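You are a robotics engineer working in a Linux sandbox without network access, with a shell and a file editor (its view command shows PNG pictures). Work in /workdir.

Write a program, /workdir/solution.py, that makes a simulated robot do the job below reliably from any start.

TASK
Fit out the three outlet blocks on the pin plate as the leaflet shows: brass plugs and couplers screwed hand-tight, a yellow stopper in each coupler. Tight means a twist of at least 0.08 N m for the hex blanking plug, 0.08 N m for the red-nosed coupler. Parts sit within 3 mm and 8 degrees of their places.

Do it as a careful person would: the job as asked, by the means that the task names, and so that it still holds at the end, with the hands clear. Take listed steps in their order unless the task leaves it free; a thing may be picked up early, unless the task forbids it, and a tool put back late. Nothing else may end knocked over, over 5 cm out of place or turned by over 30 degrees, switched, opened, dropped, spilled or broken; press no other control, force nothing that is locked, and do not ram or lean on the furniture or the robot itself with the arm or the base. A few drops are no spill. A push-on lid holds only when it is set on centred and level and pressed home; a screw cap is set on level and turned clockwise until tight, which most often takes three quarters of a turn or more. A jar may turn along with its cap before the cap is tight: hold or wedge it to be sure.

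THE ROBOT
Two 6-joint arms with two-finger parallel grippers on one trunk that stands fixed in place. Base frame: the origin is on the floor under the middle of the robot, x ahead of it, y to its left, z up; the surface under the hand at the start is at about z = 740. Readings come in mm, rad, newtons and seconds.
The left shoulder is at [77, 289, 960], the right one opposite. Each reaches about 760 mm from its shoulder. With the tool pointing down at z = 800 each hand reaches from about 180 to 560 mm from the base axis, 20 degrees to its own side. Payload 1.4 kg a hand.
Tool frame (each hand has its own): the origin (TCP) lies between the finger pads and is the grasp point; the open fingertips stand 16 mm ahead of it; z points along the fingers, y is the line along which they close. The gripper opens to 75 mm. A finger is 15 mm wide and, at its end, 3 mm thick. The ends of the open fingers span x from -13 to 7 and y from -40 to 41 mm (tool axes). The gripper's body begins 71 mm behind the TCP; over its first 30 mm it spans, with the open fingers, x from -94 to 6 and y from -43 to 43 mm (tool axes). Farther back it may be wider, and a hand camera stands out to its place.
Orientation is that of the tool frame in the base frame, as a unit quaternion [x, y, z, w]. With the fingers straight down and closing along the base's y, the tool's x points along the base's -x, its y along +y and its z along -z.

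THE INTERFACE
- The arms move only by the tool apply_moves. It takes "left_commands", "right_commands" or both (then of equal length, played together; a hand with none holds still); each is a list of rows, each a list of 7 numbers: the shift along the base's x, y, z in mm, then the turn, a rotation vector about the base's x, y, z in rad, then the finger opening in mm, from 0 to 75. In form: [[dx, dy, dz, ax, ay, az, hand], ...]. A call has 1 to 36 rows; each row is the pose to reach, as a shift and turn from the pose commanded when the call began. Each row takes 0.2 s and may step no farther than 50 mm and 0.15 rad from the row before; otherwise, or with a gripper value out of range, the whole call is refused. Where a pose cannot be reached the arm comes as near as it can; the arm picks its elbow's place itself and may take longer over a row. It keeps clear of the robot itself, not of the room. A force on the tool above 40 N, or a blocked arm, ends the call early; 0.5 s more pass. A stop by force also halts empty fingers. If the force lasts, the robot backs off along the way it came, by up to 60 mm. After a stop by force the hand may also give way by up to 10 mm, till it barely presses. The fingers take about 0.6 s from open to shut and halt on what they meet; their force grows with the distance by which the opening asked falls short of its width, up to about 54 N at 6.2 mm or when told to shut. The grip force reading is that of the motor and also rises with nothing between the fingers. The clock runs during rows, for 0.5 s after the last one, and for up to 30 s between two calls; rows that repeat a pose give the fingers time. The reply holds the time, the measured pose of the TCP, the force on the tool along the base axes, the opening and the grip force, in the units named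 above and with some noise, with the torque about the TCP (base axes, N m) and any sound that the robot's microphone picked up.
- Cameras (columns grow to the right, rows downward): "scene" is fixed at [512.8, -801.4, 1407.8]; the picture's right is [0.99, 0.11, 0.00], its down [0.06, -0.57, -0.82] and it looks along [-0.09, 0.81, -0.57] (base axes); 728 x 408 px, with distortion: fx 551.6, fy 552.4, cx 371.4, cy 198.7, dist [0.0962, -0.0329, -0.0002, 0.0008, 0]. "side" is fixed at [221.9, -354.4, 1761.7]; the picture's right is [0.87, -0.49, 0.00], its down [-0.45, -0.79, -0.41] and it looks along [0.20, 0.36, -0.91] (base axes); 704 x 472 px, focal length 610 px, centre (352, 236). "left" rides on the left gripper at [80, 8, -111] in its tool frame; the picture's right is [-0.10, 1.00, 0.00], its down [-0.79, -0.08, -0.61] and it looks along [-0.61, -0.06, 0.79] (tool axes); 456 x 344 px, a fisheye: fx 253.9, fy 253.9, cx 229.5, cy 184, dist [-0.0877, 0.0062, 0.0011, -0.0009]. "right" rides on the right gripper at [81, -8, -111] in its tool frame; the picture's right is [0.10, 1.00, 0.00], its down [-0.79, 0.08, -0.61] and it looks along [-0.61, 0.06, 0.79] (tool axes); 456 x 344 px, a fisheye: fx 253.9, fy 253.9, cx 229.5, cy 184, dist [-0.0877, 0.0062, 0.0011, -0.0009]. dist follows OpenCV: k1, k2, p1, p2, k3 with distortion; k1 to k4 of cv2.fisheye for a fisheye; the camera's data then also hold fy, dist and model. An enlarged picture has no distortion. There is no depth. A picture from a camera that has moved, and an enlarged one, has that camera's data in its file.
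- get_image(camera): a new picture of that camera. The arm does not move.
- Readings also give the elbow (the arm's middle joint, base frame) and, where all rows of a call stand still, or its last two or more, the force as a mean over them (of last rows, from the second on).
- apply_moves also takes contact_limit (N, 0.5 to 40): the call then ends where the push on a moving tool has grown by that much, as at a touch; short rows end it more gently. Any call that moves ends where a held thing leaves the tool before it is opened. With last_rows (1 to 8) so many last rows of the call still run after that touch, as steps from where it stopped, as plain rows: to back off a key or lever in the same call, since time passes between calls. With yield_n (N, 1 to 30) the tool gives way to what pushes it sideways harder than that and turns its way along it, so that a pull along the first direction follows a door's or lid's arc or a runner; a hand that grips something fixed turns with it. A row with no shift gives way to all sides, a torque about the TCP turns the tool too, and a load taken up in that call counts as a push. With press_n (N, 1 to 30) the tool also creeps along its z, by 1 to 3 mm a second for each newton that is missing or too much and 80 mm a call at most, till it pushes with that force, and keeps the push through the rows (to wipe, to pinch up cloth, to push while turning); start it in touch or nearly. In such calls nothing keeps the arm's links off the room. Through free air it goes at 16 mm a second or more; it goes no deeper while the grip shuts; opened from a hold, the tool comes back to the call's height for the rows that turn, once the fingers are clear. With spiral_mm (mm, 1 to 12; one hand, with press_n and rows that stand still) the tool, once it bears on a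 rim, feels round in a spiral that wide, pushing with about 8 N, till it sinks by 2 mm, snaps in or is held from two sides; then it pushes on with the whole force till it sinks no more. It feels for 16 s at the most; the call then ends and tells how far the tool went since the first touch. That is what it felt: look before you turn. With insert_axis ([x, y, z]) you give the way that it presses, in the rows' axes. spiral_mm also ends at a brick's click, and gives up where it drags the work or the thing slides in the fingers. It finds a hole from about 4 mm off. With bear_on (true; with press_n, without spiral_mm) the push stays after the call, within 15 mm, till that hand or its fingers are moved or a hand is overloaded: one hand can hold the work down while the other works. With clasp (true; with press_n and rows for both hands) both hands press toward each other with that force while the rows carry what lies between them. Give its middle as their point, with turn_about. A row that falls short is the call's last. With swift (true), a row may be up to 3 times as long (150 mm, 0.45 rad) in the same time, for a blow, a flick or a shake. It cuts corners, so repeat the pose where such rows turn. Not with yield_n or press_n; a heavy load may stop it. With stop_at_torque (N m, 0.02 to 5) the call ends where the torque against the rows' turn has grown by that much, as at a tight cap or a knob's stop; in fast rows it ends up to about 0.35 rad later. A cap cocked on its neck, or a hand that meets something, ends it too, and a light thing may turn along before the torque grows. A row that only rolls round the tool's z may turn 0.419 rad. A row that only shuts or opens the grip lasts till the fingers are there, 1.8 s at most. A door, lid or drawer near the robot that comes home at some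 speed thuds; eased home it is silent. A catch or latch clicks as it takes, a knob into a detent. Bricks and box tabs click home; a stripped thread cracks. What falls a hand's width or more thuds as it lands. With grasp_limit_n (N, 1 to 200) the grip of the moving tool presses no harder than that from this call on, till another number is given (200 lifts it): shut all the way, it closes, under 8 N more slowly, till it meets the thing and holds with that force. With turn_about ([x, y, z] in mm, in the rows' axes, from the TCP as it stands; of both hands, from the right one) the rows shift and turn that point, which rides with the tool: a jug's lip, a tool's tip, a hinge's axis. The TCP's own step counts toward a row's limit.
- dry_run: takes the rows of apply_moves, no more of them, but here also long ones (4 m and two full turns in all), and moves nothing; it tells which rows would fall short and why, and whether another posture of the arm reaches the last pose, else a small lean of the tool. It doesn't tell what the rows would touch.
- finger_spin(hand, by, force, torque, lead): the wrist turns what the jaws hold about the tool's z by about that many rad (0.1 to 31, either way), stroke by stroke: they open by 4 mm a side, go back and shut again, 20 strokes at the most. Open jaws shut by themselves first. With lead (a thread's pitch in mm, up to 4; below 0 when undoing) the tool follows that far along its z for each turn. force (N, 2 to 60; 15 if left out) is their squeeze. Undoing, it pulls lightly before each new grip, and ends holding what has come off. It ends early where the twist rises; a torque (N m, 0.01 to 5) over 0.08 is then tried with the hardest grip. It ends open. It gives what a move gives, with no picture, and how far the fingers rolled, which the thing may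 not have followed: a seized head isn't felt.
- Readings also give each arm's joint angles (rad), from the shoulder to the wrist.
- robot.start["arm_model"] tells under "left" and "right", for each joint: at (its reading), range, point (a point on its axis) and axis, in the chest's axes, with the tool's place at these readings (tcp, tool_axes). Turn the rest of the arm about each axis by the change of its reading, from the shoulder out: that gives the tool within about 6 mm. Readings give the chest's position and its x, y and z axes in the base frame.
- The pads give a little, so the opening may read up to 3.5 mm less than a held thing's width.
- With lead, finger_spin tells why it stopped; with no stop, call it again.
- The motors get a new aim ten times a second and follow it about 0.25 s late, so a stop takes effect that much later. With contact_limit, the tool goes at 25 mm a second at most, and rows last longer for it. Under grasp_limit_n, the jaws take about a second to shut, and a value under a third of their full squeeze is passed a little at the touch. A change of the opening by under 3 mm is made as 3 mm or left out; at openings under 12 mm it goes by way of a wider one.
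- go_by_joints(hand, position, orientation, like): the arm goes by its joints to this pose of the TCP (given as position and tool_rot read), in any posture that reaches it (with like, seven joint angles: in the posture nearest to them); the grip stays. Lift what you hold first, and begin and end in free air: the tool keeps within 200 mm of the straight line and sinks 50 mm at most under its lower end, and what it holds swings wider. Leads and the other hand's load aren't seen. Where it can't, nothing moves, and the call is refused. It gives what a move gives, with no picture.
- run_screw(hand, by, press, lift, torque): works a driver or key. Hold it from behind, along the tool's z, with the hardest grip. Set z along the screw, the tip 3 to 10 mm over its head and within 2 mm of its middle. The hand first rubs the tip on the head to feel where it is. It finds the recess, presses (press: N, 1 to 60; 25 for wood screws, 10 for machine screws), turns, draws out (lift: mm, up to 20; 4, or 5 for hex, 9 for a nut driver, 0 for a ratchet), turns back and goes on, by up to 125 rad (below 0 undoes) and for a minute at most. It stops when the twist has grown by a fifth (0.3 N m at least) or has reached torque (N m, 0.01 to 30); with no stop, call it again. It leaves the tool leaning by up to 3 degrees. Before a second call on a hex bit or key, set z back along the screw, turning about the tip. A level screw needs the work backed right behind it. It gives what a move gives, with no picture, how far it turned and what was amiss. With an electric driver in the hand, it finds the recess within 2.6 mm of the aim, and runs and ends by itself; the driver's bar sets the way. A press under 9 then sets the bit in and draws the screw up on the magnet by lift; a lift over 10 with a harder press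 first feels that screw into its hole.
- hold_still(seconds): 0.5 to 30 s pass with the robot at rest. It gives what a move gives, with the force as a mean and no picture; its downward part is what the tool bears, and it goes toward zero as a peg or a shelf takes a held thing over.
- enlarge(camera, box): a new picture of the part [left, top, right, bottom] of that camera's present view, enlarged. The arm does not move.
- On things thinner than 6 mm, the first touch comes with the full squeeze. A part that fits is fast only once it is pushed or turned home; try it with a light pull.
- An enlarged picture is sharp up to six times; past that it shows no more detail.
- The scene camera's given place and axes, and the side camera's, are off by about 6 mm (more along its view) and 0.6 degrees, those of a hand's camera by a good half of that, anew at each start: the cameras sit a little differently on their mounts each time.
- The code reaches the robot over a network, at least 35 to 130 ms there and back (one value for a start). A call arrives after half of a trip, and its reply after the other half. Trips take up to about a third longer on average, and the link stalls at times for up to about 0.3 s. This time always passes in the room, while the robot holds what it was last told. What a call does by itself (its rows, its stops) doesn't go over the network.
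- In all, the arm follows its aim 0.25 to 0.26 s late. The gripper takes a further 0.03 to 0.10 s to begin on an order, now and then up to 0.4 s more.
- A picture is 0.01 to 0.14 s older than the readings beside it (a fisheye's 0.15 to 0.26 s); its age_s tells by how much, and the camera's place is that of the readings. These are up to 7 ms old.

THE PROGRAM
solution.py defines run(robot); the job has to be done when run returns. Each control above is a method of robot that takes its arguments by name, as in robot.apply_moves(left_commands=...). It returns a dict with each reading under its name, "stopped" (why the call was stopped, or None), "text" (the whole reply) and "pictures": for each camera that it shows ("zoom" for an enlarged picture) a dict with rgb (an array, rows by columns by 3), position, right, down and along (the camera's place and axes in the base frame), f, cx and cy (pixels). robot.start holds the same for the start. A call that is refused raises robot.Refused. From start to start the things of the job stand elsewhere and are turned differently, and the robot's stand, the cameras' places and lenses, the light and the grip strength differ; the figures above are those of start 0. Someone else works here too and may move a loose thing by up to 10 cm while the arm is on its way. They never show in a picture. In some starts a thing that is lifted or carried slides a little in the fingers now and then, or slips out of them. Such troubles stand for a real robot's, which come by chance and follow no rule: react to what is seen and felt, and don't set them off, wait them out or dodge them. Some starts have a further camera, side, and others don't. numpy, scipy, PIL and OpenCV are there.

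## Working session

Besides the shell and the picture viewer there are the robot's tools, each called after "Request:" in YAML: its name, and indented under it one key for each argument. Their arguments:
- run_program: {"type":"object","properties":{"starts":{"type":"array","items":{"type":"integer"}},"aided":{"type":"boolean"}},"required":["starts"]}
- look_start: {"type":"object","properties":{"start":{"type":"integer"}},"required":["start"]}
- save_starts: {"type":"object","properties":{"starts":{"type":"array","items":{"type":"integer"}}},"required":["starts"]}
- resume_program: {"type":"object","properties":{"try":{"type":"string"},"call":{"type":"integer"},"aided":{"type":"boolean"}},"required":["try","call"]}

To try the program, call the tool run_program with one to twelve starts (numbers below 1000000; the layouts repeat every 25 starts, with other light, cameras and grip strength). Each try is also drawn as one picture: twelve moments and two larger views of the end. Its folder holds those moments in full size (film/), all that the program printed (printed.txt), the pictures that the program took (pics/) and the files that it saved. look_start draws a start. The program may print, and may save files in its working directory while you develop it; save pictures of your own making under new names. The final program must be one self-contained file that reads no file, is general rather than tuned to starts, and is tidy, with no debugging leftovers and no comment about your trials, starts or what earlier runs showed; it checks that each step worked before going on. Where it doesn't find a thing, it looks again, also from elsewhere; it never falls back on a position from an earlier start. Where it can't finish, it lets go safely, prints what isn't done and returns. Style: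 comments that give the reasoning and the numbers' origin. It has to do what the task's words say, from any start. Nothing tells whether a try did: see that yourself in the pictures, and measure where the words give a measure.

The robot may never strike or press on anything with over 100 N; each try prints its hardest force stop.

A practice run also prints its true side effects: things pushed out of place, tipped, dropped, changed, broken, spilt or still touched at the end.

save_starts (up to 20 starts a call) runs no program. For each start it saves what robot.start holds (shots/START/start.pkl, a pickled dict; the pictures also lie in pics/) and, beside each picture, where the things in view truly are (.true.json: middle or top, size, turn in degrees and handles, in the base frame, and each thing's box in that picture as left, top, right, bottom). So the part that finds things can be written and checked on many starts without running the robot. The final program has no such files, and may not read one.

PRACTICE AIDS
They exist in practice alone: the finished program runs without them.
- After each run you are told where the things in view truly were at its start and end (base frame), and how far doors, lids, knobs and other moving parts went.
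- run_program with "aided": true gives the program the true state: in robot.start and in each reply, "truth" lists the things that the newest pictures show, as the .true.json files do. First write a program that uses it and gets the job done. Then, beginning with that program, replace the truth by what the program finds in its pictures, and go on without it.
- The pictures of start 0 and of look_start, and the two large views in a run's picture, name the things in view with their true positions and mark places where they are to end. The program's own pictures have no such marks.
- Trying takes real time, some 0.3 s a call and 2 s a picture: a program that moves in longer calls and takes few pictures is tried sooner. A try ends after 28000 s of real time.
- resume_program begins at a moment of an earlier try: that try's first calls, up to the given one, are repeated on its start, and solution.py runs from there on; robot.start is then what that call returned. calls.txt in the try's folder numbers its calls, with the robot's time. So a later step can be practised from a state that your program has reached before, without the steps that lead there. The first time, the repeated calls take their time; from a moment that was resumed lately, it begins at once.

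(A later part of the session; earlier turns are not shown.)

View /tmp/m.png

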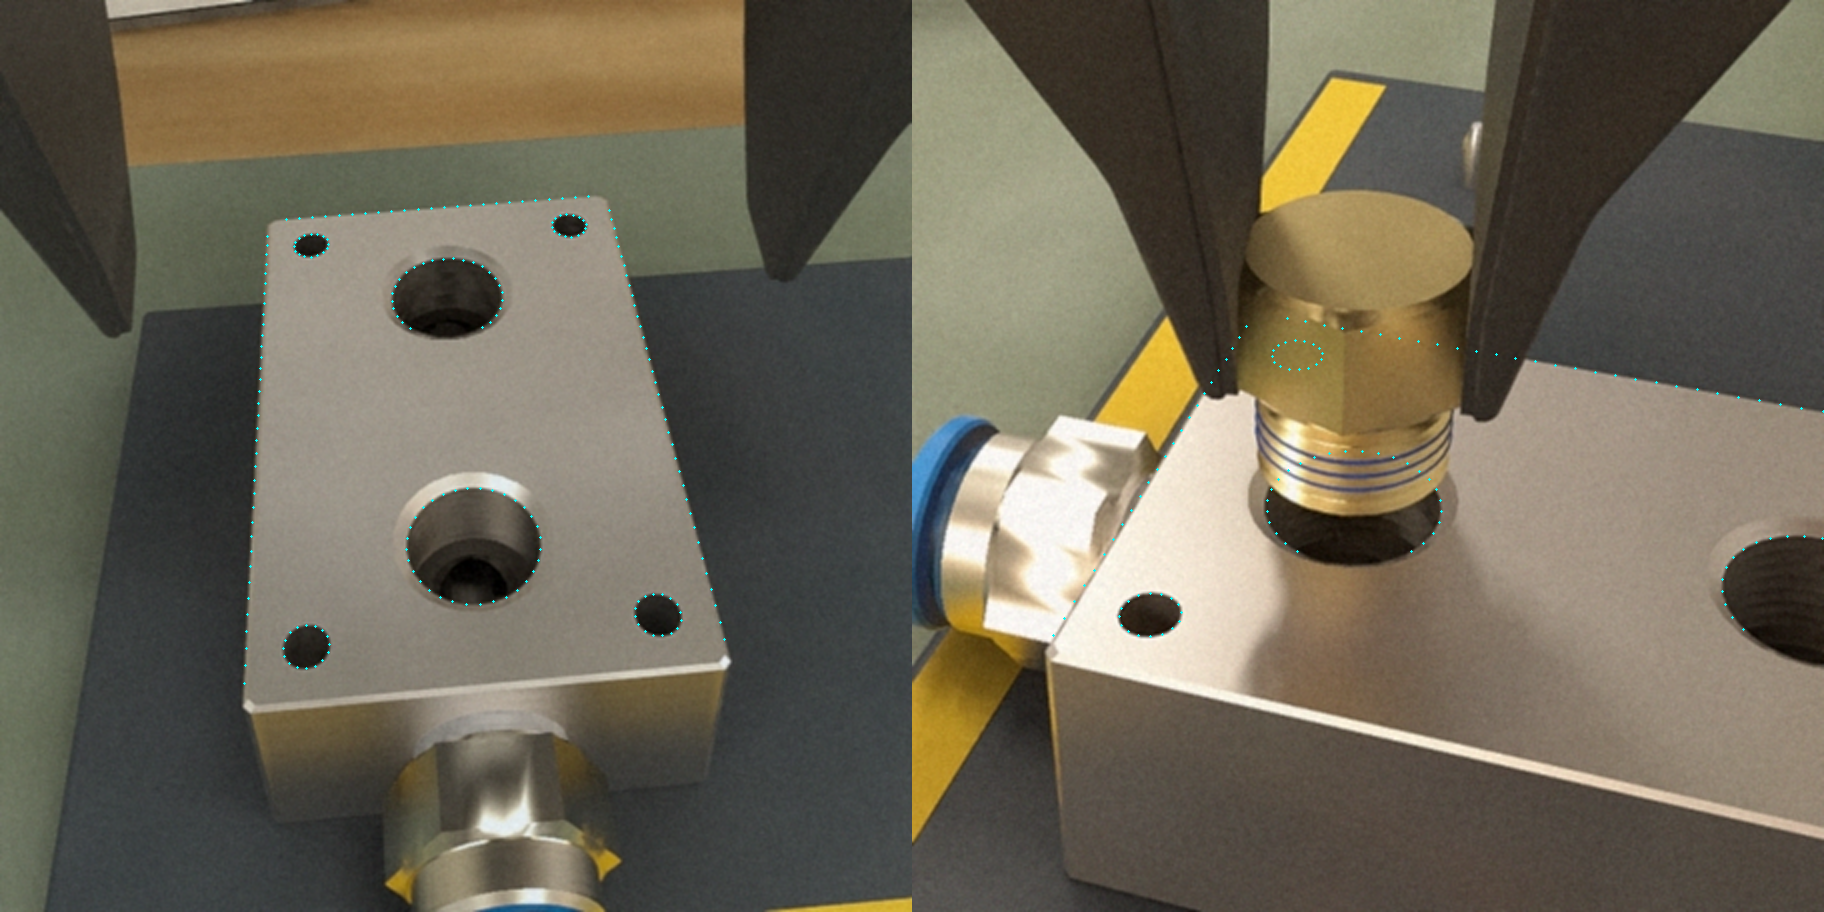

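```bash
cd /workdir && ls dev dev/src && cat dev/src/10_geometry.py dev/src/20_pictures.py
```

```text
dev:
a1.py
a10.py
a2.py
a3.py
a4.py
a5.py
a6.py
a7.py
a8.py
a9.py
all.py
b1.py
b2.py
b3.py
b4.py
b5.py
b6.py
b7.py
b8.py
b9.py
ba.py
build.py
e1.py
e2.py
e3.py
e4.py
e5.py
e6.py
hooks.py
k.py
kin0.py
lib.py
m0.py
mont.py
src
t1.py
t2.py
tab.py
v0.py
xhelp.py
zv.py

dev/src:
10_geometry.py
20_pictures.py
30_bench.py
35_shapes.py
40_arm.py
import cv2
import numpy as np
from scipy.spatial.transform import Rotation

# ---------------------------------------------------------------- geometry
# Lengths are in mm and angles in rad. Poses are 4x4 matrices; functions that take them also take stacks of them.

DEG = np.pi / 180
X, Y, Z = np.eye(3)


def unit(v):
    return v / (np.linalg.norm(v, axis=-1, keepdims=True) + 1e-12)


def rot(vector):
    vector = np.asarray(vector, float)
    return cv2.Rodrigues(vector)[0] if vector.ndim == 1 else Rotation.from_rotvec(vector).as_matrix()


def rotvec(R):
    return Rotation.from_matrix(R).as_rotvec()


def pose(R=np.eye(3), p=(0, 0, 0)):
    R, p = np.asarray(R, float), np.asarray(p, float)
    T = np.zeros(np.broadcast_shapes(R.shape[:-2], p.shape[:-1]) + (4, 4))
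    T[..., :3, :3], T[..., :3, 3], T[..., 3, 3] = R, p, 1
    return T


def inv(T):
    R = np.swapaxes(T[..., :3, :3], -1, -2)
    return pose(R, -(R @ T[..., :3, 3:])[..., 0])


def apply(T, points):
    return np.asarray(points, float) @ np.swapaxes(T[..., :3, :3], -1, -2) + (T[..., None, :3, 3] if T.ndim > 2 else T[:3, 3])


def shifted(T, by):
    return pose(p=by) @ T


def turned(T, vector, about):
    """T turned by a rotation vector about a point."""
    R = rot(vector)
    return pose(R, about - R @ about) @ T


def step(x):
    """The small motion x = (shift, rotation vector) as a pose."""
    return pose(rot(x[3:]), x[:3])


def gap(A, B):
    """The x for which A @ step(x) = B."""
    D = inv(A) @ B
    return np.r_[D[:3, 3], rotvec(D[:3, :3])]


def blend(A, B, share):
    return A @ step(gap(A, B) * share)


def wrap(angle, period=2 * np.pi):
    return (angle + period / 2) % period - period / 2


def heading(v):
    return np.arctan2(v[..., 1], v[..., 0])


def tool_turn(yaw, lean=0.0, cant=0.0):
    """Fingers down, pointing towards `yaw` by `lean` (the camera's side sinks), then canted about the tool's x."""
    yaw, lean, cant = (np.asarray(a, float)[..., None] for a in np.broadcast_arrays(yaw, lean, cant))
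    return rot(yaw * Z) @ rot(-lean * Y) @ rot(cant * X) @ np.diag([-1.0, 1, -1])


def slopes(function, x, steps):
    """The value of a vector function and its Jacobian by differences."""
    value = function(x)
    return value, np.array([(function(x + d) - value) / d.sum() for d in np.diag(steps)]).T


class Trouble(Exception):
    """A step did not work."""


# ---------------------------------------------------------------- kinematics
# Link lengths as robot.start["arm_model"] gives them. The joint that the readings list third is fixed and left out.
# The elbow's lower limit is raised from the model's: at 0.24 rad the arm is straight.

SIDE = {"left": 1, "right": -1}
UPPER_ARM, FOREARM, FOREARM_KINK, WRIST_LINK = 264.0, np.hypot(60, 245), np.arctan2(60, 245), 74.0
WRIST_IN_TOOL = np.array([-44.0, 0, -166.3])
JOINT_LOW = np.array([-2.58, -1.53, 0.42, -1.53, 0.04, -2.05])
JOINT_HIGH = np.array([3.01, 2.05, 3.05, 1.53, 3.10, 2.05])


def shoulder(side):
    return np.array([60.0, 300 * side, 960])


def forward(side, q):
    """The tool's pose at the joint angles q."""
    pitch = np.cumsum(q[1:4])
    angles, lengths = pitch - [0, FOREARM_KINK, 0], np.array([UPPER_ARM, FOREARM, WRIST_LINK])
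    swing = rot(-side * q[0] * Z)
    R = swing @ rot(pitch[2] * Y) @ rot(side * (np.pi / 2 - q[4]) * X) @ rot(-side * q[5] * Z)
    wrist = shoulder(side) + swing @ [20 + lengths @ np.sin(angles), 0, lengths @ np.cos(angles)]
    return pose(R, wrist - R @ WRIST_IN_TOOL)


def inverse(side, T):
    """Joint angles for tool poses, elbow up. Beyond reach, the elbow comes out under its limit."""
    x, z = T[..., :3, 0], T[..., :3, 2]
    wrist = T[..., :3, 3] + T[..., :3, :3] @ WRIST_IN_TOOL - shoulder(side)
    swing = heading(wrist)
    out = np.stack([np.cos(swing), np.sin(swing), 0 * swing], -1)
    pitch = np.arctan2((z * out).sum(-1), z[..., 2]) % (2 * np.pi)
    sideways = np.arccos(np.clip(-side * (z * np.cross(Z, out)).sum(-1), -1, 1))
    unrolled = out * np.cos(pitch)[..., None] - Z * np.sin(pitch)[..., None]
    roll = -side * np.arctan2((x * np.cross(z, unrolled)).sum(-1), (x * unrolled).sum(-1))
    r = np.hypot(wrist[..., 0], wrist[..., 1]) - 20 - WRIST_LINK * np.sin(pitch)
    h = wrist[..., 2] - WRIST_LINK * np.cos(pitch)
    bend = np.arccos(np.clip((r * r + h * h - UPPER_ARM ** 2 - FOREARM ** 2) / (2 * UPPER_ARM * FOREARM), -1, 1))
    lift = np.arctan2(r, h) - np.arctan2(FOREARM * np.sin(bend), UPPER_ARM + FOREARM * np.cos(bend))
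    elbow = bend + FOREARM_KINK
    return np.stack([-side * swing, lift, elbow, pitch - lift - elbow, sideways, roll], -1)


def joint_room(q):
    """How far the nearest joint is from its limit."""
    return np.minimum(q - JOINT_LOW, JOINT_HIGH - q).min(-1)


# ---------------------------------------------------------------- pictures and edge fitting
# Colours are handled as logarithms: the step between two materials is then the same under any exposure or cast.

def shade(rgb):
    return np.log(np.asarray(rgb, np.float32) + 8)


class Picture:
    """One picture of a hand camera, with the camera's pose `eye` in the frame in which things are sought."""

    RIM = 0.89  # the fisheye's image circle, in focal lengths

    def __init__(self, data, eye):
        self.rgb = np.ascontiguousarray(data["rgb"], np.uint8)
        self.size = np.array(self.rgb.shape[1::-1])
        self.focal = np.array([data["f"], data.get("fy", data["f"])], float)
        self.centre = np.array([data["cx"], data["cy"]]) - 0.5  # given from a pixel's corner, used from its middle
        self.warp = np.r_[data["dist"][3::-1], 1] if data.get("model") == "fisheye" else None
        self.eye = eye
        self.shades = shade(cv2.GaussianBlur(self.rgb.astype(np.float32), (0, 0), 0.6))
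        self.clear = np.ones(self.rgb.shape[:2], np.uint8)
        self.clear[[0, 1, -2, -1]] = self.clear[:, [0, 1, -2, -1]] = 0
        if self.warp is not None:
            v, u = np.indices(self.clear.shape)
            self.clear[np.hypot(u - self.centre[0], v - self.centre[1]) > self.RIM * self.focal[0]] = 0

    def pixels(self, points):
        """Where points, given in the camera's frame, show."""
        if self.warp is None:
            return points[..., :2] / np.maximum(points[..., 2:], 1e-2) * self.focal + self.centre
        aside = np.hypot(points[..., 0], points[..., 1]) + 1e-9
        angle = np.minimum(np.arctan2(aside, points[..., 2]), 1.5)
        return points[..., :2] * (angle * np.polyval(self.warp, angle ** 2) / aside)[..., None] * self.focal + self.centre

    def project(self, points):
        return self.pixels((points - self.eye[:3, 3]) @ self.eye[:3, :3])

    def rays(self, pixels):
        flat = (np.asarray(pixels, float) - self.centre) / self.focal
        if self.warp is not None:
            angle = bent = np.linalg.norm(flat, axis=-1, keepdims=True) + 1e-9
            for _ in range(8):
                angle = bent / np.polyval(self.warp, angle ** 2)
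            flat = flat * np.tan(angle) / bent
        return unit(np.concatenate([flat, np.ones_like(flat[..., :1])], -1)) @ self.eye[:3, :3].T

    def at_height(self, pixels, z):
        rays = self.rays(pixels)
        return self.eye[:3, 3] + rays * (z - self.eye[2, 3]) / np.minimum(rays[..., 2:], -1e-3)

    def scale(self, point):
        """Pixels per mm at a point."""
        return self.focal[0] / np.linalg.norm(point - self.eye[:3, 3])

    def hide(self, points):
        """Leaves out what the convex body with these points (camera's frame) covers."""
        outline = cv2.convexHull(np.clip(self.pixels(points[points[:, 2] > 5]), -3000, 3000).astype(np.int32))
        cv2.fillConvexPoly(self.clear, outline, 0)

    def sees(self, pixels):
        return sample(self.clear, pixels, cv2.INTER_NEAREST, cv2.BORDER_CONSTANT) > 0


def sample(image, pixels, method=cv2.INTER_LINEAR, border=cv2.BORDER_REPLICATE):
    flat = np.clip(pixels, -1e4, 1e4).astype(np.float32).reshape(-1, 2)
    padded = np.concatenate([flat, np.zeros((1024 - len(flat) % 1024, 2), np.float32)]).reshape(-1, 1024, 2)
    values = cv2.remap(image, padded, None, method, borderMode=border)
    return values.reshape(-1, *image.shape[2:])[:len(flat)].reshape(pixels.shape[:-1] + image.shape[2:])


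# A model's edges are rows of: a point, the edge's direction, a direction that points outwards, and the step in
# shade from inside to outside. A step of zero stands for any step, as round a shiny thing.

def edges(points, along, outwards, colour_step=(0, 0, 0)):
    return np.concatenate(np.broadcast_arrays(np.atleast_2d(points), along, outwards, colour_step), -1).astype(float)


def line_edges(a, b, outwards, spacing, colour_step=(0, 0, 0)):
    a, b = np.asarray(a, float), np.asarray(b, float)
    count = max(2, int(np.linalg.norm(b - a) / spacing))
    return edges(a + (b - a) * (np.arange(count)[:, None] + 0.5) / count, unit(b - a), outwards, colour_step)


def ring(angles):
    return np.stack([np.cos(angles), np.sin(angles), 0 * angles], -1)


def circle_edges(centre, radius, count, colour_step=(0, 0, 0)):
    outwards = ring(np.arange(count) * 2 * np.pi / count)
    return edges(centre + radius * outwards, np.cross(Z, outwards), outwards, colour_step)


def moved_edges(T, rows):
    R = T[:3, :3].T
    return np.c_[apply(T, rows[:, :3]), rows[:, 3:6] @ R, rows[:, 6:9] @ R, rows[:, 9:]]


def across(picture, rows):
    """The pixels of edges given in the camera's frame, and their outward normals in the picture."""
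    pixels = picture.pixels(rows[..., :3])
    along = picture.pixels(rows[..., :3] + 0.1 * rows[..., 3:6]) - pixels
    outwards = picture.pixels(rows[..., :3] + 0.1 * rows[..., 6:9]) - pixels
    normals = unit(along[..., ::-1] * [1, -1])
    return pixels, normals * np.where((normals * outwards).sum(-1, keepdims=True) < 0, -1, 1)


# Shadows change brightness alone, so it counts for a quarter of a change in hue.
HUE = np.eye(3, dtype=np.float32) - 0.25
SHINY_STEP = 0.10  # the weakest step round a metal part that is well above the grain of wood and camera


def find_edges(picture, pixels, normals, colour_steps, reach):
    """Seeks each edge up to `reach` pixels along its normal. Gives which were found and how far off."""
    offsets = np.arange(-reach - 2, reach + 2.1, 0.5)
    lines = pixels[:, None] + offsets[:, None] * normals[:, None]
    shades = sample(picture.shades, lines)
    change = shades[:, 6:] - shades[:, :-6]
    wanted = colour_steps @ HUE
    size = np.linalg.norm(wanted, axis=1, keepdims=True)
    alike = ((change @ HUE) * unit(wanted)[:, None]).sum(2)
    coloured = np.minimum(alike / (size + 1e-6), 1.5) * (alike > 0.7 * np.linalg.norm(change @ HUE, axis=2))
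    shiny = np.sqrt(np.linalg.norm(change, axis=2) / SHINY_STEP) * 0.22
    strength = np.where(size > 0, coloured, shiny) * picture.sees(lines[:, 3:-3])
    best = (strength * (1 - 0.3 * (offsets[3:-3] / reach) ** 2)).argmax(1)
    row = np.arange(len(best))
    found = (strength[row, best] > 0.22) & (best > 1) & (best < strength.shape[1] - 2)
    # The fine place is the centre of the slope in plain intensity; in the logarithm it lies to the dark side.
    near = np.clip(best[:, None] + np.arange(-1, 8), 0, len(offsets) - 1)
    values = np.exp(shades[row[:, None], near])
    rise = values[:, -2:].mean(1) - values[:, :2].mean(1)
    weights = np.maximum((np.diff(values, axis=1) * rise[:, None]).sum(2), 0) ** 2 + 1e-9
    return found, ((offsets[near[:, :-1]] + 0.25) * weights).sum(1) / weights.sum(1)


class Fit:
    """Lays a model's edges on the pictures.

    `outline(eye)` gives the edges that show from a point in the model's frame. The model starts at the pose `guess`;
    the columns of `freedom` are the motions (see `step`) open to it, each of one standard deviation. `reaches` are
    the search widths in pixels, from coarse to fine. The result is `pose`, its `spread` (a covariance), and the `count`
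    and `share` of the edges in view that lie on one in the picture.
    """

    def __init__(self, pictures, outline, guess, freedom, reaches, noise=0.5):
        u = np.zeros(freedom.shape[1])
        for reach in reaches:
            self.pose = guess @ step(freedom @ u)
            matches, in_view = [], 0
            for picture in pictures:
                seen_from = inv(picture.eye) @ self.pose
                rows = outline(inv(seen_from)[:3, 3])
                pixels, normals = across(picture, moved_edges(seen_from, rows))
                visible = picture.sees(pixels) & (apply(seen_from, rows[:, :3])[:, 2] > 20)
                rows, pixels, normals = rows[visible], pixels[visible], normals[visible]
                found, offsets = find_edges(picture, pixels, normals, rows[:, 9:], reach)
                matches.append((picture, inv(picture.eye) @ guess, rows[found, :3],
                                (pixels + offsets[:, None] * normals)[found], normals[found]))
                in_view += len(rows)

            def misses(u):
                motion = step(freedom @ u)
                return np.concatenate([((picture.pixels(apply(T @ motion, points)) - targets) * normals).sum(1)
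                                       for picture, T, points, targets, normals in matches])

            miss, J = slopes(misses, u, np.full(len(u), 1e-3))
            sigma, change = max(noise, (reach - 1.5) / 3), np.zeros(len(u))
            for width in (2 * sigma, 1.4 * sigma, sigma, sigma, sigma, sigma):
                weights = 1 / (1 + ((miss + J @ change) / width) ** 2) ** 2 / width ** 2
                information = J.T @ (J * weights[:, None]) + np.eye(len(u))
                change = -np.linalg.solve(information, J.T @ (weights * miss) + u)
            u, miss = u + change, miss + J @ change
        self.pose = guess @ step(freedom @ u)
        self.spread = freedom @ np.linalg.solve(information, freedom.T)
        self.surprise = np.linalg.norm(u)
        self.count = int((np.abs(miss) < 2 * noise).sum())
        self.share = self.count / max(in_view, 1)
```

```bash
cd /workdir && cat dev/src/30_bench.py dev/src/35_shapes.py
```

```text
# ---------------------------------------------------------------- the bench
# All work is done in the board's frame: the origin is under the middle of the green board, x points from the plate's
# yellow stripe across the plate, z is the height over the floor. The sizes were measured in enlarged pictures.

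TABLE_TOP, BOARD_TOP, RACK_TOP, PLATE_TOP = 740.0, 752.0, 758.0, 764.0
BOARD = (-150, 150, -330, 330)  # x from, x to, y from, y to
RACK = (-115, 115, -310, -150)
PLATE = (-13.3, 96.7, -135, 135)
STRIPE = (-11.1, -2.1, -130, 130)
RACK_HOLES = [(np.array([x, y, RACK_TOP]), radius) for x, radius in ((-85, 6.3), (0, 8.75), (85, 8.5))
              for y in (-175, -230, -285)]
SEATS = [pose(p=(49.9, y, PLATE_TOP)) for y in (-85, 0, 85)]  # where the blocks go: between the two pins of a pair

GREEN, WOOD, PALE_WOOD, SLATE, YELLOW, METAL, HOLLOW = shade(
    [[135, 148, 118], [205, 155, 90], [225, 185, 125], [72, 78, 84], [235, 195, 50], [200, 195, 185], [45, 42, 38]])


def slab_edges(extent, low, high, eye, spacing, colour_step, rounding=(0, 0)):
    """A slab's outline: the lower edge of the sides that face the eye, else the upper. Rounding draws them in."""
    x0, x1, y0, y1 = extent
    corners = np.array([[x0, y0, 0], [x1, y0, 0], [x1, y1, 0], [x0, y1, 0]], float)
    rows = []
    for a, b in zip(corners, np.roll(corners, -1, 0)):
        outwards = np.cross(unit(b - a), Z)
        z, inset = (low, rounding[0]) if (eye - a) @ outwards > 0 else (high, rounding[1])
        side = line_edges(a + z * Z, b + z * Z, outwards, spacing, colour_step)
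        normal = unit(np.cross(b - a, eye - side[0, :3]))
        side[:, :3] -= inset * normal * np.sign(normal @ outwards)
        rows.append(side)
    return np.concatenate(rows)


def bench_edges(eye):
    rows = [slab_edges(BOARD, TABLE_TOP, BOARD_TOP, eye, 8, WOOD - GREEN),
            slab_edges(RACK, BOARD_TOP, RACK_TOP, eye, 6, GREEN - PALE_WOOD, (0.5, -0.2)),
            slab_edges(PLATE, BOARD_TOP, PLATE_TOP, eye, 5, GREEN - SLATE, (1.2, 0.45)),
            slab_edges(STRIPE, PLATE_TOP + 0.2, PLATE_TOP + 0.2, eye, 4, SLATE - YELLOW)]
    for centre, radius in RACK_HOLES:
        # Only the near rim of a hole borders on the green below it; the far one borders on its wall.
        rim = circle_edges(centre, radius, 14, PALE_WOOD - GREEN + 0.5)
        rows.append(rim[rim[:, 6:9] @ unit(eye - centre) > 0])
    return np.concatenate(rows)


def yellowness(shades):
    return np.minimum(shades[..., 0], shades[..., 1]) - shades[..., 2]


def board_guesses(picture):
    """Poses of the board, in the picture's frame, that put its stripe on a long yellow streak with slate beside it."""
    blur = cv2.GaussianBlur(picture.shades, (0, 0), 6)
    streaks = (yellowness(picture.shades) > yellowness(blur) + 0.25) & (picture.clear > 0)
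    count, labels, stats, _ = cv2.connectedComponentsWithStats(streaks.astype(np.uint8))
    for label in 1 + np.argsort(-stats[1:, cv2.CC_STAT_AREA])[:4]:
        points = picture.at_height(np.argwhere(labels == label)[:, ::-1], PLATE_TOP)
        middle = points.mean(0)
        along = np.linalg.svd(points - middle, full_matrices=False)[2][0]
        length = np.ptp(points @ along)
        if not 80 < length < 340:
            continue
        middle = middle + along * (np.max((points - middle) @ along) - length / 2)
        inwards = min((np.cross(along, Z), np.cross(Z, along)),
                      key=lambda way: np.median(sample(picture.shades, picture.project(points + 25 * way))))
        spare = max(0, STRIPE[3] - length / 2)
        for slide in np.unique([-spare, 0, spare]):
            yield pose(rot(heading(inwards) * Z), (middle + slide * along) * [1, 1, 0]) @ pose(p=-np.mean(STRIPE[:2]) * X)


# ---------------------------------------------------------------- the shapes of the things
# A thing's frame has its origin in the middle of the underside and z up as it is fitted. The sizes were measured in
# enlarged pictures.

# Steps in shade from a material to the usual backgrounds: wood, green, metal and the dark fingers.
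SHINY, RED_EDGE, YELLOW_EDGE, BORE_EDGE = np.array([[0, 0, 0], [-0.1, 1.0, 0.8], [-0.4, -0.25, 0.8], [1.0, 0.6, 0.6]])


class Turned:
    """A turned part. Rows of `profile` hold a height, a radius and the material from there on, from the bottom's
    middle to the top's; `flats` (height from, height to, width) mills a hexagon on it."""

    def __init__(self, profile, flats=(0, 0, 0)):
        self.heights, self.radii = np.array([row[:2] for row in profile], float).T
        self.flats, self.length, self.radius = flats, self.heights.max(), self.radii.max()
        self.section = np.zeros((int(10 * self.length) + 21, int(10 * self.radius) + 11), np.uint8)  # 0.1 mm a pixel
        cv2.fillPoly(self.section, [np.round(10 * np.c_[self.radii, self.heights + 1]).astype(np.int32)], 1)
        self.section = cv2.erode(self.section, np.ones((5, 5), np.uint8))

        angles = np.arange(48) * np.pi / 24
        radii = np.minimum(self.radii[:, None], self.milled(self.heights[:, None], angles))
        mesh = radii[..., None] * ring(angles) + self.heights[:, None, None] * Z
        around, up = np.roll(mesh, -1, 1) - mesh, np.diff(mesh, axis=0)
        normals = unit(np.cross(around[:-1] + around[1:], up))
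        materials = np.broadcast_to(np.array([row[2] for row in profile[:-1]], float)[:, None], normals.shape)
        # Every edge of the mesh: a point, its direction, and the normals, materials and inward ways of its two faces.
        rings = [mesh[1:-1] + around[1:-1] / 2, unit(around[1:-1]), normals[:-1], normals[1:],
                 materials[:-1], materials[1:], -unit(up[:-1]), unit(up[1:])]
        rows = [np.concatenate(rings, -1)[radii[1:-1].max(1) > 0].reshape(-1, 24)]
        for i, count in enumerate((np.linalg.norm(up[:, 0], axis=1) / 1.2 * (np.diff(self.heights) != 0)).astype(int)):
            for share in (np.arange(count) + 0.5) / max(count, 1):
                rows.append(np.concatenate([mesh[i] + share * up[i], unit(up[i]), np.roll(normals[i], 1, 0), normals[i],
                                            materials[i], materials[i], -unit(np.roll(around[i], 1, 0)), unit(around[i])], -1))
        self.mesh = np.concatenate(rows).reshape(-1, 8, 3).transpose(1, 0, 2)

    def milled(self, heights, angles):
        low, high, width = self.flats
        return np.where((low < heights) & (heights <= high), width / 2 / np.cos(wrap(angles, np.pi / 3)), np.inf)

    def contains(self, points):
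        radii, heights = np.hypot(points[..., 0], points[..., 1]), points[..., 2]
        solid = sample(self.section, 10 * np.stack([radii, heights + 1], -1), cv2.INTER_NEAREST, cv2.BORDER_CONSTANT)
        return (solid > 0) & (radii < self.milled(heights, heading(points)) - 0.2)

    def outline(self, eye):
        points, along, normal_a, normal_b, material_a, material_b, into_a, into_b = self.mesh
        sight = unit(eye - points)
        a, b = (normal_a * sight).sum(1) > 0, (normal_b * sight).sum(1) > 0
        plain_a, plain_b = ~material_a.any(1), ~material_b.any(1)
        border = (material_a != material_b).any(1)
        # A bend shows on metal, which mirrors something else on each side of it, but hardly on plastic.
        bend = plain_a & plain_b & ((normal_a * normal_b).sum(1) < 0.85)
        shown = np.flatnonzero((a != b) | (a & b & (border | bend)))
        shown = shown[~self.contains(points[shown, None] + sight[shown, None] * np.geomspace(0.5, 30, 12)[:, None]).any(1)]
        from_a = (a & (~b | plain_b))[shown, None]
        return np.c_[points[shown], along[shown], -np.where(from_a, into_a[shown], into_b[shown]),
                     np.where(from_a, material_a[shown], material_b[shown])]


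PLUG_SHAPE = Turned([(0, 0, SHINY), (0, 7.5, SHINY), (1.0, 8.15, SHINY), (10, 8.15, SHINY), (10.01, 9.6, SHINY), (10.9, 11, SHINY),
                     (20.8, 11, SHINY), (22, 9.3, SHINY), (22, 0, SHINY)], flats=(10, 22, 19))
COUPLER_SHAPE = Turned([(0, 0, SHINY), (0, 7.2, SHINY), (0.8, 7.9, SHINY), (9.6, 7.9, SHINY), (9.6, 9, SHINY), (21, 9, SHINY), (24.7, 8.5, SHINY), (24.7, 10, SHINY),
                        (47.2, 10, RED_EDGE), (47.21, 9.7, RED_EDGE), (49.2, 9.7, RED_EDGE), (50, 8.9, RED_EDGE), (50, 6.3, RED_EDGE), (47.2, 6.0, SHINY), (30, 6.0, SHINY), (30, 0, SHINY)])
STOPPER_SHAPE = Turned([(0, 0, YELLOW_EDGE), (0, 6, YELLOW_EDGE), (8, 6, YELLOW_EDGE), (8, 8.7, YELLOW_EDGE), (18, 8.7, YELLOW_EDGE), (19, 7.7, YELLOW_EDGE), (19, 0, YELLOW_EDGE)])


class Block:
    """An outlet block: its inlet points to -x."""

    HALF, HEIGHT = np.array([38, 25.5]), 26.0
    PORTS = np.array([[-20, 0, HEIGHT], [20, 0, HEIGHT]])
    HOLES = np.array([[x, y, 26] for x in (-31.5, 31.5) for y in (-19, 19)])

    def outline(self, eye):
        (x, y), top = self.HALF, self.HEIGHT
        rows = [slab_edges((-x, x, -y, y), top, top, eye, 2, SHINY)]
        rows += [circle_edges(hole, 2.3, 12, METAL - HOLLOW) for hole in self.HOLES]
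        rows += [circle_edges(port, 9, 28) for port in self.PORTS]
        for side in (-1, 1):
            if side * eye[1] > y + 10:
                rows.append(line_edges((-x, side * y, 0), (x, side * y, 0), side * Y, 3))
        return np.concatenate(rows)


BLOCK_SHAPE = Block()
```

```bash
cd /workdir && cat dev/src/40_arm.py
```

```text
# ---------------------------------------------------------------- an arm

OPEN = 75.0
# A finger's sections from tip to root: z, x from, x to, thickness (tool axes).
FINGER = np.array([[16, -6, 6.3, 3], [-10, -30, 6.3, 7], [-33, -51, 6.3, 15], [-44, -66, 6.3, 19], [-54, -95, 6.3, 22], [-71, -95, 6.3, 22]])
BODY = np.array([[x, y, z] for x in (-94, 7) for y in (-45, 45) for z in (-60, -101)], float)


def finger_points(opening, side, grow=0.0):
    return np.array([[x, side * (opening / 2 + y), z + grow] for z, x0, x1, thick in FINGER
                     for x in (x0 - grow, x1 + grow) for y in (-grow, thick + grow)])


def fingertip_edges(opening):
    """The fingertips' outline as the hand camera sees it: the pad's slant and end, the tip and the back."""
    rows = []
    for side in (-1, 1):
        corners = np.array([[-21, 0, -1.6], [-6, 0, 14.4], [5.8, 0, 14.4], [5.8, 1.2, 14.4], [6.2, 1.6, 14.9], [6.2, 2.7, 14.9],
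                            [6.3, 3.25, 12.4], [6.3, 6.6, -7.6]])
        corners = (corners + opening / 2 * Y) * [1, side, 1]
        for i, outwards, spacing in ((0, -side * Y, 1.5), (1, -side * Y, 1), (2, Z + X, 0.25), (4, Z + X, 0.25), (6, side * Y, 1.2)):
            rows.append(line_edges(corners[i], corners[i + 1], outwards, spacing))
    return np.concatenate(rows)


def with_midpoints(points):
    """A convex body's corners and points between them, since a fisheye bends its edges."""
    return ((points[:, None] + points[None]) / 2).reshape(-1, 3)


class Arm:
    """Moves one arm in the board's frame.

    The readings are the motors'. A Kalman filter, fed by the hand camera's pictures of the bench, keeps what
    separates them from the truth: an offset per joint, the place of the arm's foot, and a rest that belongs to
    the present posture and fades as the arm moves on.
    """

    DOUBT = np.r_[np.array([2, 3, 4, 4, 3, 3]) * DEG, 30, 30, 20, 0.7 * DEG, 0.7 * DEG, 3 * DEG]
    REST = np.r_[1.0, 1.0, 0.7, 0.25 * DEG, 0.25 * DEG, 0.2 * DEG]
    # Friction leaves each joint this far behind its aim.
    FRICTION = np.array([0.15, 0.60, 0.35, 0.30, 0.30, 0.35]) * DEG
    STIFFNESS = np.array([80, 80, 80, 10, 10, 10])  # N m for each rad that a joint is short of its aim

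    def __init__(self, robot, hand):
        self.robot, self.hand, self.side = robot, hand, SIDE[hand]
        self.q = None
        self.read(robot.start)
        lens = robot.start["pictures"][hand]
        axes = Rotation.from_matrix(np.c_[lens["right"], lens["down"], lens["along"]]).as_matrix()
        self.mount = inv(forward(self.side, self.q)) @ pose(axes, lens["position"])
        self.wide = Picture(lens, np.eye(4))
        self.foot = np.eye(4)
        self.errors = np.zeros(18)
        self.doubt = np.diag(np.r_[self.DOUBT, self.REST] ** 2)
        self.aim, self.grip = self.q.copy(), OPEN
        self.bias, self.way = np.zeros(6), np.zeros(6)
        self.load, self.lost_aim = 0.0, False

    # ---- where it is

    def read(self, reply):
        last = self.q
        turn = Rotation.from_quat(reply[self.hand + "_tool_rot"]).as_matrix()
        self.q = inverse(self.side, pose(turn, reply[self.hand + "_position"]))
        self.opening = reply[self.hand + "_grip_width"]
        self.force = np.array(reply.get(self.hand + "_mean force", reply[self.hand + "_ft_force"]))
        self.torque = np.array(reply[self.hand + "_ft_torque"])
        if last is not None:
            kept = np.exp(-np.abs(self.q - last).sum() / 0.8 - 0.03)
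            fade = np.r_[np.ones(12), np.full(6, kept)]
            self.errors *= fade
            self.doubt = self.doubt * np.outer(fade, fade) + np.diag(np.r_[np.zeros(12), (1 - kept ** 2) * self.REST ** 2])
        return reply

    def mounting(self, errors):
        pivot = pose(p=shoulder(self.side))
        return self.foot @ pivot @ step(errors[6:12]) @ inv(pivot)

    def tool_at(self, q, errors=None):
        errors = self.errors if errors is None else errors
        return self.mounting(errors) @ forward(self.side, q + errors[:6]) @ step(errors[12:])

    @property
    def tool(self):
        return self.tool_at(self.q)

    def joints_for(self, T):
        return inverse(self.side, inv(self.mounting(self.errors)) @ T @ inv(step(self.errors[12:]))) - self.errors[:6]

    # ---- looking

    def picture(self, box=None):
        if box is None:
            data = self.robot.get_image(camera=self.hand)["pictures"][self.hand]
        else:
            data = self.robot.enlarge(camera=self.hand, box=box)["pictures"]["zoom"]
        return Picture(data, self.tool @ self.mount)

    def masked(self, picture):
        for body in (BODY, finger_points(self.opening, 1, 2), finger_points(self.opening, -1, 2)):
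            picture.hide(apply(inv(self.mount), with_midpoints(body)))
        return picture

    def enlarged(self, point, radius):
        """An enlarged picture of a ball round a point, or None if that is out of view."""
        self.wide.eye = self.tool @ self.mount
        centre = self.wide.project(point)
        half = max(radius * self.wide.scale(point), 38)  # a smaller box would be enlarged beyond sharpness
        if not self.wide.sees(centre):
            return None
        box = np.r_[np.maximum(centre - half, 0), np.minimum(centre + half, self.wide.size)]
        return self.picture(box.round().astype(int).tolist())

    def locate(self, pictures, outline=bench_edges):
        """Corrects the tool's pose, and the pictures' with it, by the bench's edges in them."""
        eye = self.tool @ self.mount
        J = slopes(lambda errors: gap(eye, self.tool_at(self.q, errors) @ self.mount), self.errors, np.full(18, 1e-4))[1]
        prior = J @ self.doubt @ J.T
        # The bench is fitted in the expected camera's frame, so its motion there is the camera's, reversed.
        for picture in pictures:
            picture.eye = np.eye(4)
        pixels = 3 * np.sqrt(np.trace(prior[:3, :3]) + 200 ** 2 * np.trace(prior[3:, 3:])) * pictures[0].focal[0] / 200
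        reaches = [reach for reach in (30, 18, 10) if reach < 1.3 * pixels] + [6, 4, 3]
        fit = Fit(pictures, lambda point: moved_edges(inv(eye), outline(apply(eye, point))), np.eye(4),
                  np.linalg.cholesky(prior), reaches)
        good = fit.count >= 40 and fit.share > 0.4
        if good:
            gain = self.doubt @ J.T @ np.linalg.inv(prior)
            self.errors = self.errors + gain @ gap(fit.pose, np.eye(4))
            self.doubt = self.doubt - gain @ (prior - fit.spread) @ gain.T + np.diag(np.r_[np.zeros(12), self.REST / 6] ** 2)
        for picture in pictures:
            picture.eye = self.tool @ self.mount
        self.fit = fit
        return good

    def look(self):
        picture = self.masked(self.picture())
        return picture if self.locate([picture]) else None

    def find_fingers(self):
        """Corrects the camera's place on the hand by where the open fingertips show."""
        for picture, doubt, reaches in ((self.picture, 4, (16, 12, 8, 5, 3, 2)),
                                        (lambda: self.enlarged(apply(self.tool, 5 * Z), 52), 1, (5, 3, 3))):
            picture = picture()
            picture.eye = self.mount
            fit = Fit([picture], lambda _: fingertip_edges(self.opening), np.eye(4), doubt * np.eye(6)[:, :3], reaches)
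            if fit.share < 0.5:
                return False
            self.mount = inv(fit.pose) @ self.mount
        self.fit = fit
        return True

    def find_board(self):
        picture = self.masked(self.picture())
        # A camera that is 6 degrees off still looks at the board, so the doubt is a turn about it as well as a shift.
        fits = []
        for board in list(board_guesses(picture)):
            eye = inv(board) @ self.tool @ self.mount
            view = Picture.__new__(Picture)
            view.__dict__.update(picture.__dict__, eye=np.eye(4))
            fit = Fit([view], lambda point: moved_edges(inv(eye), bench_edges(apply(eye, point))), np.eye(4),
                      np.diag(np.r_[20, 20, 20, np.full(3, 4 * DEG)]), (30, 24, 18, 12, 8, 5, 3, 3))
            fits.append((fit.count, fit.share, eye @ inv(fit.pose)))
        if not fits:
            return False
        count, share, eye = max(fits, key=lambda fit: fit[0])
        if count < 120 or share < 0.5:
            return False
        # First the foot is set so that the tool is roughly right; the filter then shares out what is left.
        tool, read = eye @ inv(self.mount), forward(self.side, self.q)
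        turn = rot(heading((tool[:3, :3] @ read[:3, :3].T)[:, 0]) * Z)
        self.foot = pose(turn, (tool[:3, 3] - turn @ read[:3, 3]) * [1, 1, 0])
        for _ in range(4):
            now = self.tool
            J = slopes(lambda errors: gap(now, self.tool_at(self.q, errors)), self.errors, np.full(18, 1e-4))[1]
            gain = self.doubt @ J.T @ np.linalg.inv(J @ self.doubt @ J.T)
            self.errors = gain @ (gap(now, tool) + J @ self.errors)
        self.doubt = self.doubt - 0.995 * gain @ J @ self.doubt
        return self.locate([picture])

    # ---- moving

    def jacobian(self, q, point=(0, 0, 0)):
        """How a point of the tool shifts and the tool turns, in the board's axes, for each joint's turn."""
        back = self.tool_at(q)[:3, :3].T

        def state(q):
            T = self.tool_at(q)
            return np.r_[apply(T, point), cv2.Rodrigues(T[:3, :3] @ back)[0].ravel()]
        return slopes(state, q, np.full(6, 1e-4))[1]

    def strain(self, q, force, torque=(0, 0, 0), point=(0, 0, 0)):
        """How far the aims must lead the joints for the tool to exert this force (N) and torque (N m) at a point."""
        return self.jacobian(q, point).T @ np.r_[np.asarray(force) / 1000, torque] / self.STIFFNESS

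    def send(self, aims, **options):
        """Plays joint aims as rows. Gives whether they ran to their end."""
        steps = [self.aim]
        for aim in aims:
            x = gap(forward(self.side, steps[-1]), forward(self.side, aim))
            count = int(max(np.linalg.norm(x[:3]) / 46, np.linalg.norm(x[3:]) / 0.14)) + 1
            steps += list(np.linspace(steps[-1], aim, count + 1)[1:])
        for first in range(1, len(steps), 36):
            start = forward(self.side, self.aim)
            rows = [[*(T[:3, 3] - start[:3, 3]), *rotvec(T[:3, :3] @ start[:3, :3].T), self.grip]
                    for T in (forward(self.side, aim) for aim in steps[first:first + 36])]
            self.reply = self.read(self.robot.apply_moves(**{self.hand + "_commands": np.round(rows, 5).tolist()}, **options))
            self.aim = steps[first:first + 36][-1]
            if self.reply["stopped"] is not None:
                self.aim, self.lost_aim = self.q.copy(), True
                return False
        return True

    def follow(self, path, lead=None, rest=2, **options):
        """Runs through joint angles, each joint led by what friction and load keep it behind, and by `lead`."""
        aims, last = [], self.q
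        for i, q in enumerate(path):
            self.way = np.where(np.abs(q - last) > 0.02 * DEG, np.sign(q - last), self.way)
            aims.append(q + self.bias + self.way * self.FRICTION + (0 if lead is None else lead[i]))
            if self.load:
                aims[-1] += self.strain(q, self.load * Z)
            last = q
        return self.send(aims + aims[-1:] * rest, **options)

    def paced(self, path_at, speed):
        """Samples a path of joint angles over 0..1 into rows, easing in and out. Speed is in mm a row."""
        poses = [forward(self.side, path_at(share)) for share in np.linspace(0, 1, 9)]
        gaps = np.array([gap(a, b) for a, b in zip(poses, poses[1:])])
        length = 8 * np.maximum(np.linalg.norm(gaps[:, :3], axis=1), 330 * np.linalg.norm(gaps[:, 3:], axis=1)).max()
        count = int(np.ceil(1.3 * length / speed)) + 1
        t = np.arange(1, count + 1) / count
        return [path_at(share) for share in t - 0.3 * np.sin(2 * np.pi * t) / (2 * np.pi)]

    def swing(self, q, speed=34):
        start = self.q
        done = self.follow(self.paced(lambda share: start + share * (q - start), speed))
        if done and self.lost_aim:
            self.aim, self.lost_aim = self.aim - (q - self.q), False
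        elif done:
            self.bias += 0.2 * (q - self.q)
        return done

    def line(self, T, speed=15, **options):
        start = self.tool
        return self.follow(self.paced(lambda share: self.joints_for(blend(start, T, share)), speed), **options)

    def trim(self, T, point=(0, 0, 0), within=0.4, tries=6):
        """Brings a point of the tool over its place at the pose T, and the tool to T's heading.

        The big joints stick and then slip by millimetres, so the wrist alone does this. That tilts the tool by a
        third of a degree for each mm.
        """
        for _ in range(tries):
            now = self.tool
            off = np.r_[(apply(T, point) - apply(now, point))[:2], rotvec(T[:3, :3] @ now[:3, :3].T)[2]]
            if np.linalg.norm(off[:2]) < within and abs(off[2]) < within * 1.5 * DEG:
                return True
            J = self.jacobian(self.q, point)[[0, 1, 5], 3:] * [[1], [1], [30]]
            short = np.linalg.solve(J.T @ J + 25 * np.eye(3), J.T @ (off * [1, 1, 30]))
            way = np.sign(short) * (np.abs(short) * [240, 170, 38] > 0.5 * within)
            aim = self.aim.copy()
            aim[3:] += np.abs(way) * (short + (way - self.way[3:]) * 0.7 * self.FRICTION[3:])
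            self.way[3:] = np.where(way != 0, way, self.way[3:])
            self.send([aim, aim])
        return False

    def set_grip(self, opening, rows=3, **options):
        self.grip = opening
        return self.send([self.aim] * rows, **options)

    def press(self, T, force, point=(0, 0, 0), speed=2, rest=2):
        """Goes straight to T while the force that the tool exerts at a point builds up."""
        start = self.tool
        path = self.paced(lambda share: self.joints_for(blend(start, T, share)), speed)
        lead = self.strain(path[-1], force, point=point)
        return self.follow(path + path[-1:] * 3, [0 * lead] * len(path) + [lead / 3, 2 * lead / 3, lead], rest)
```

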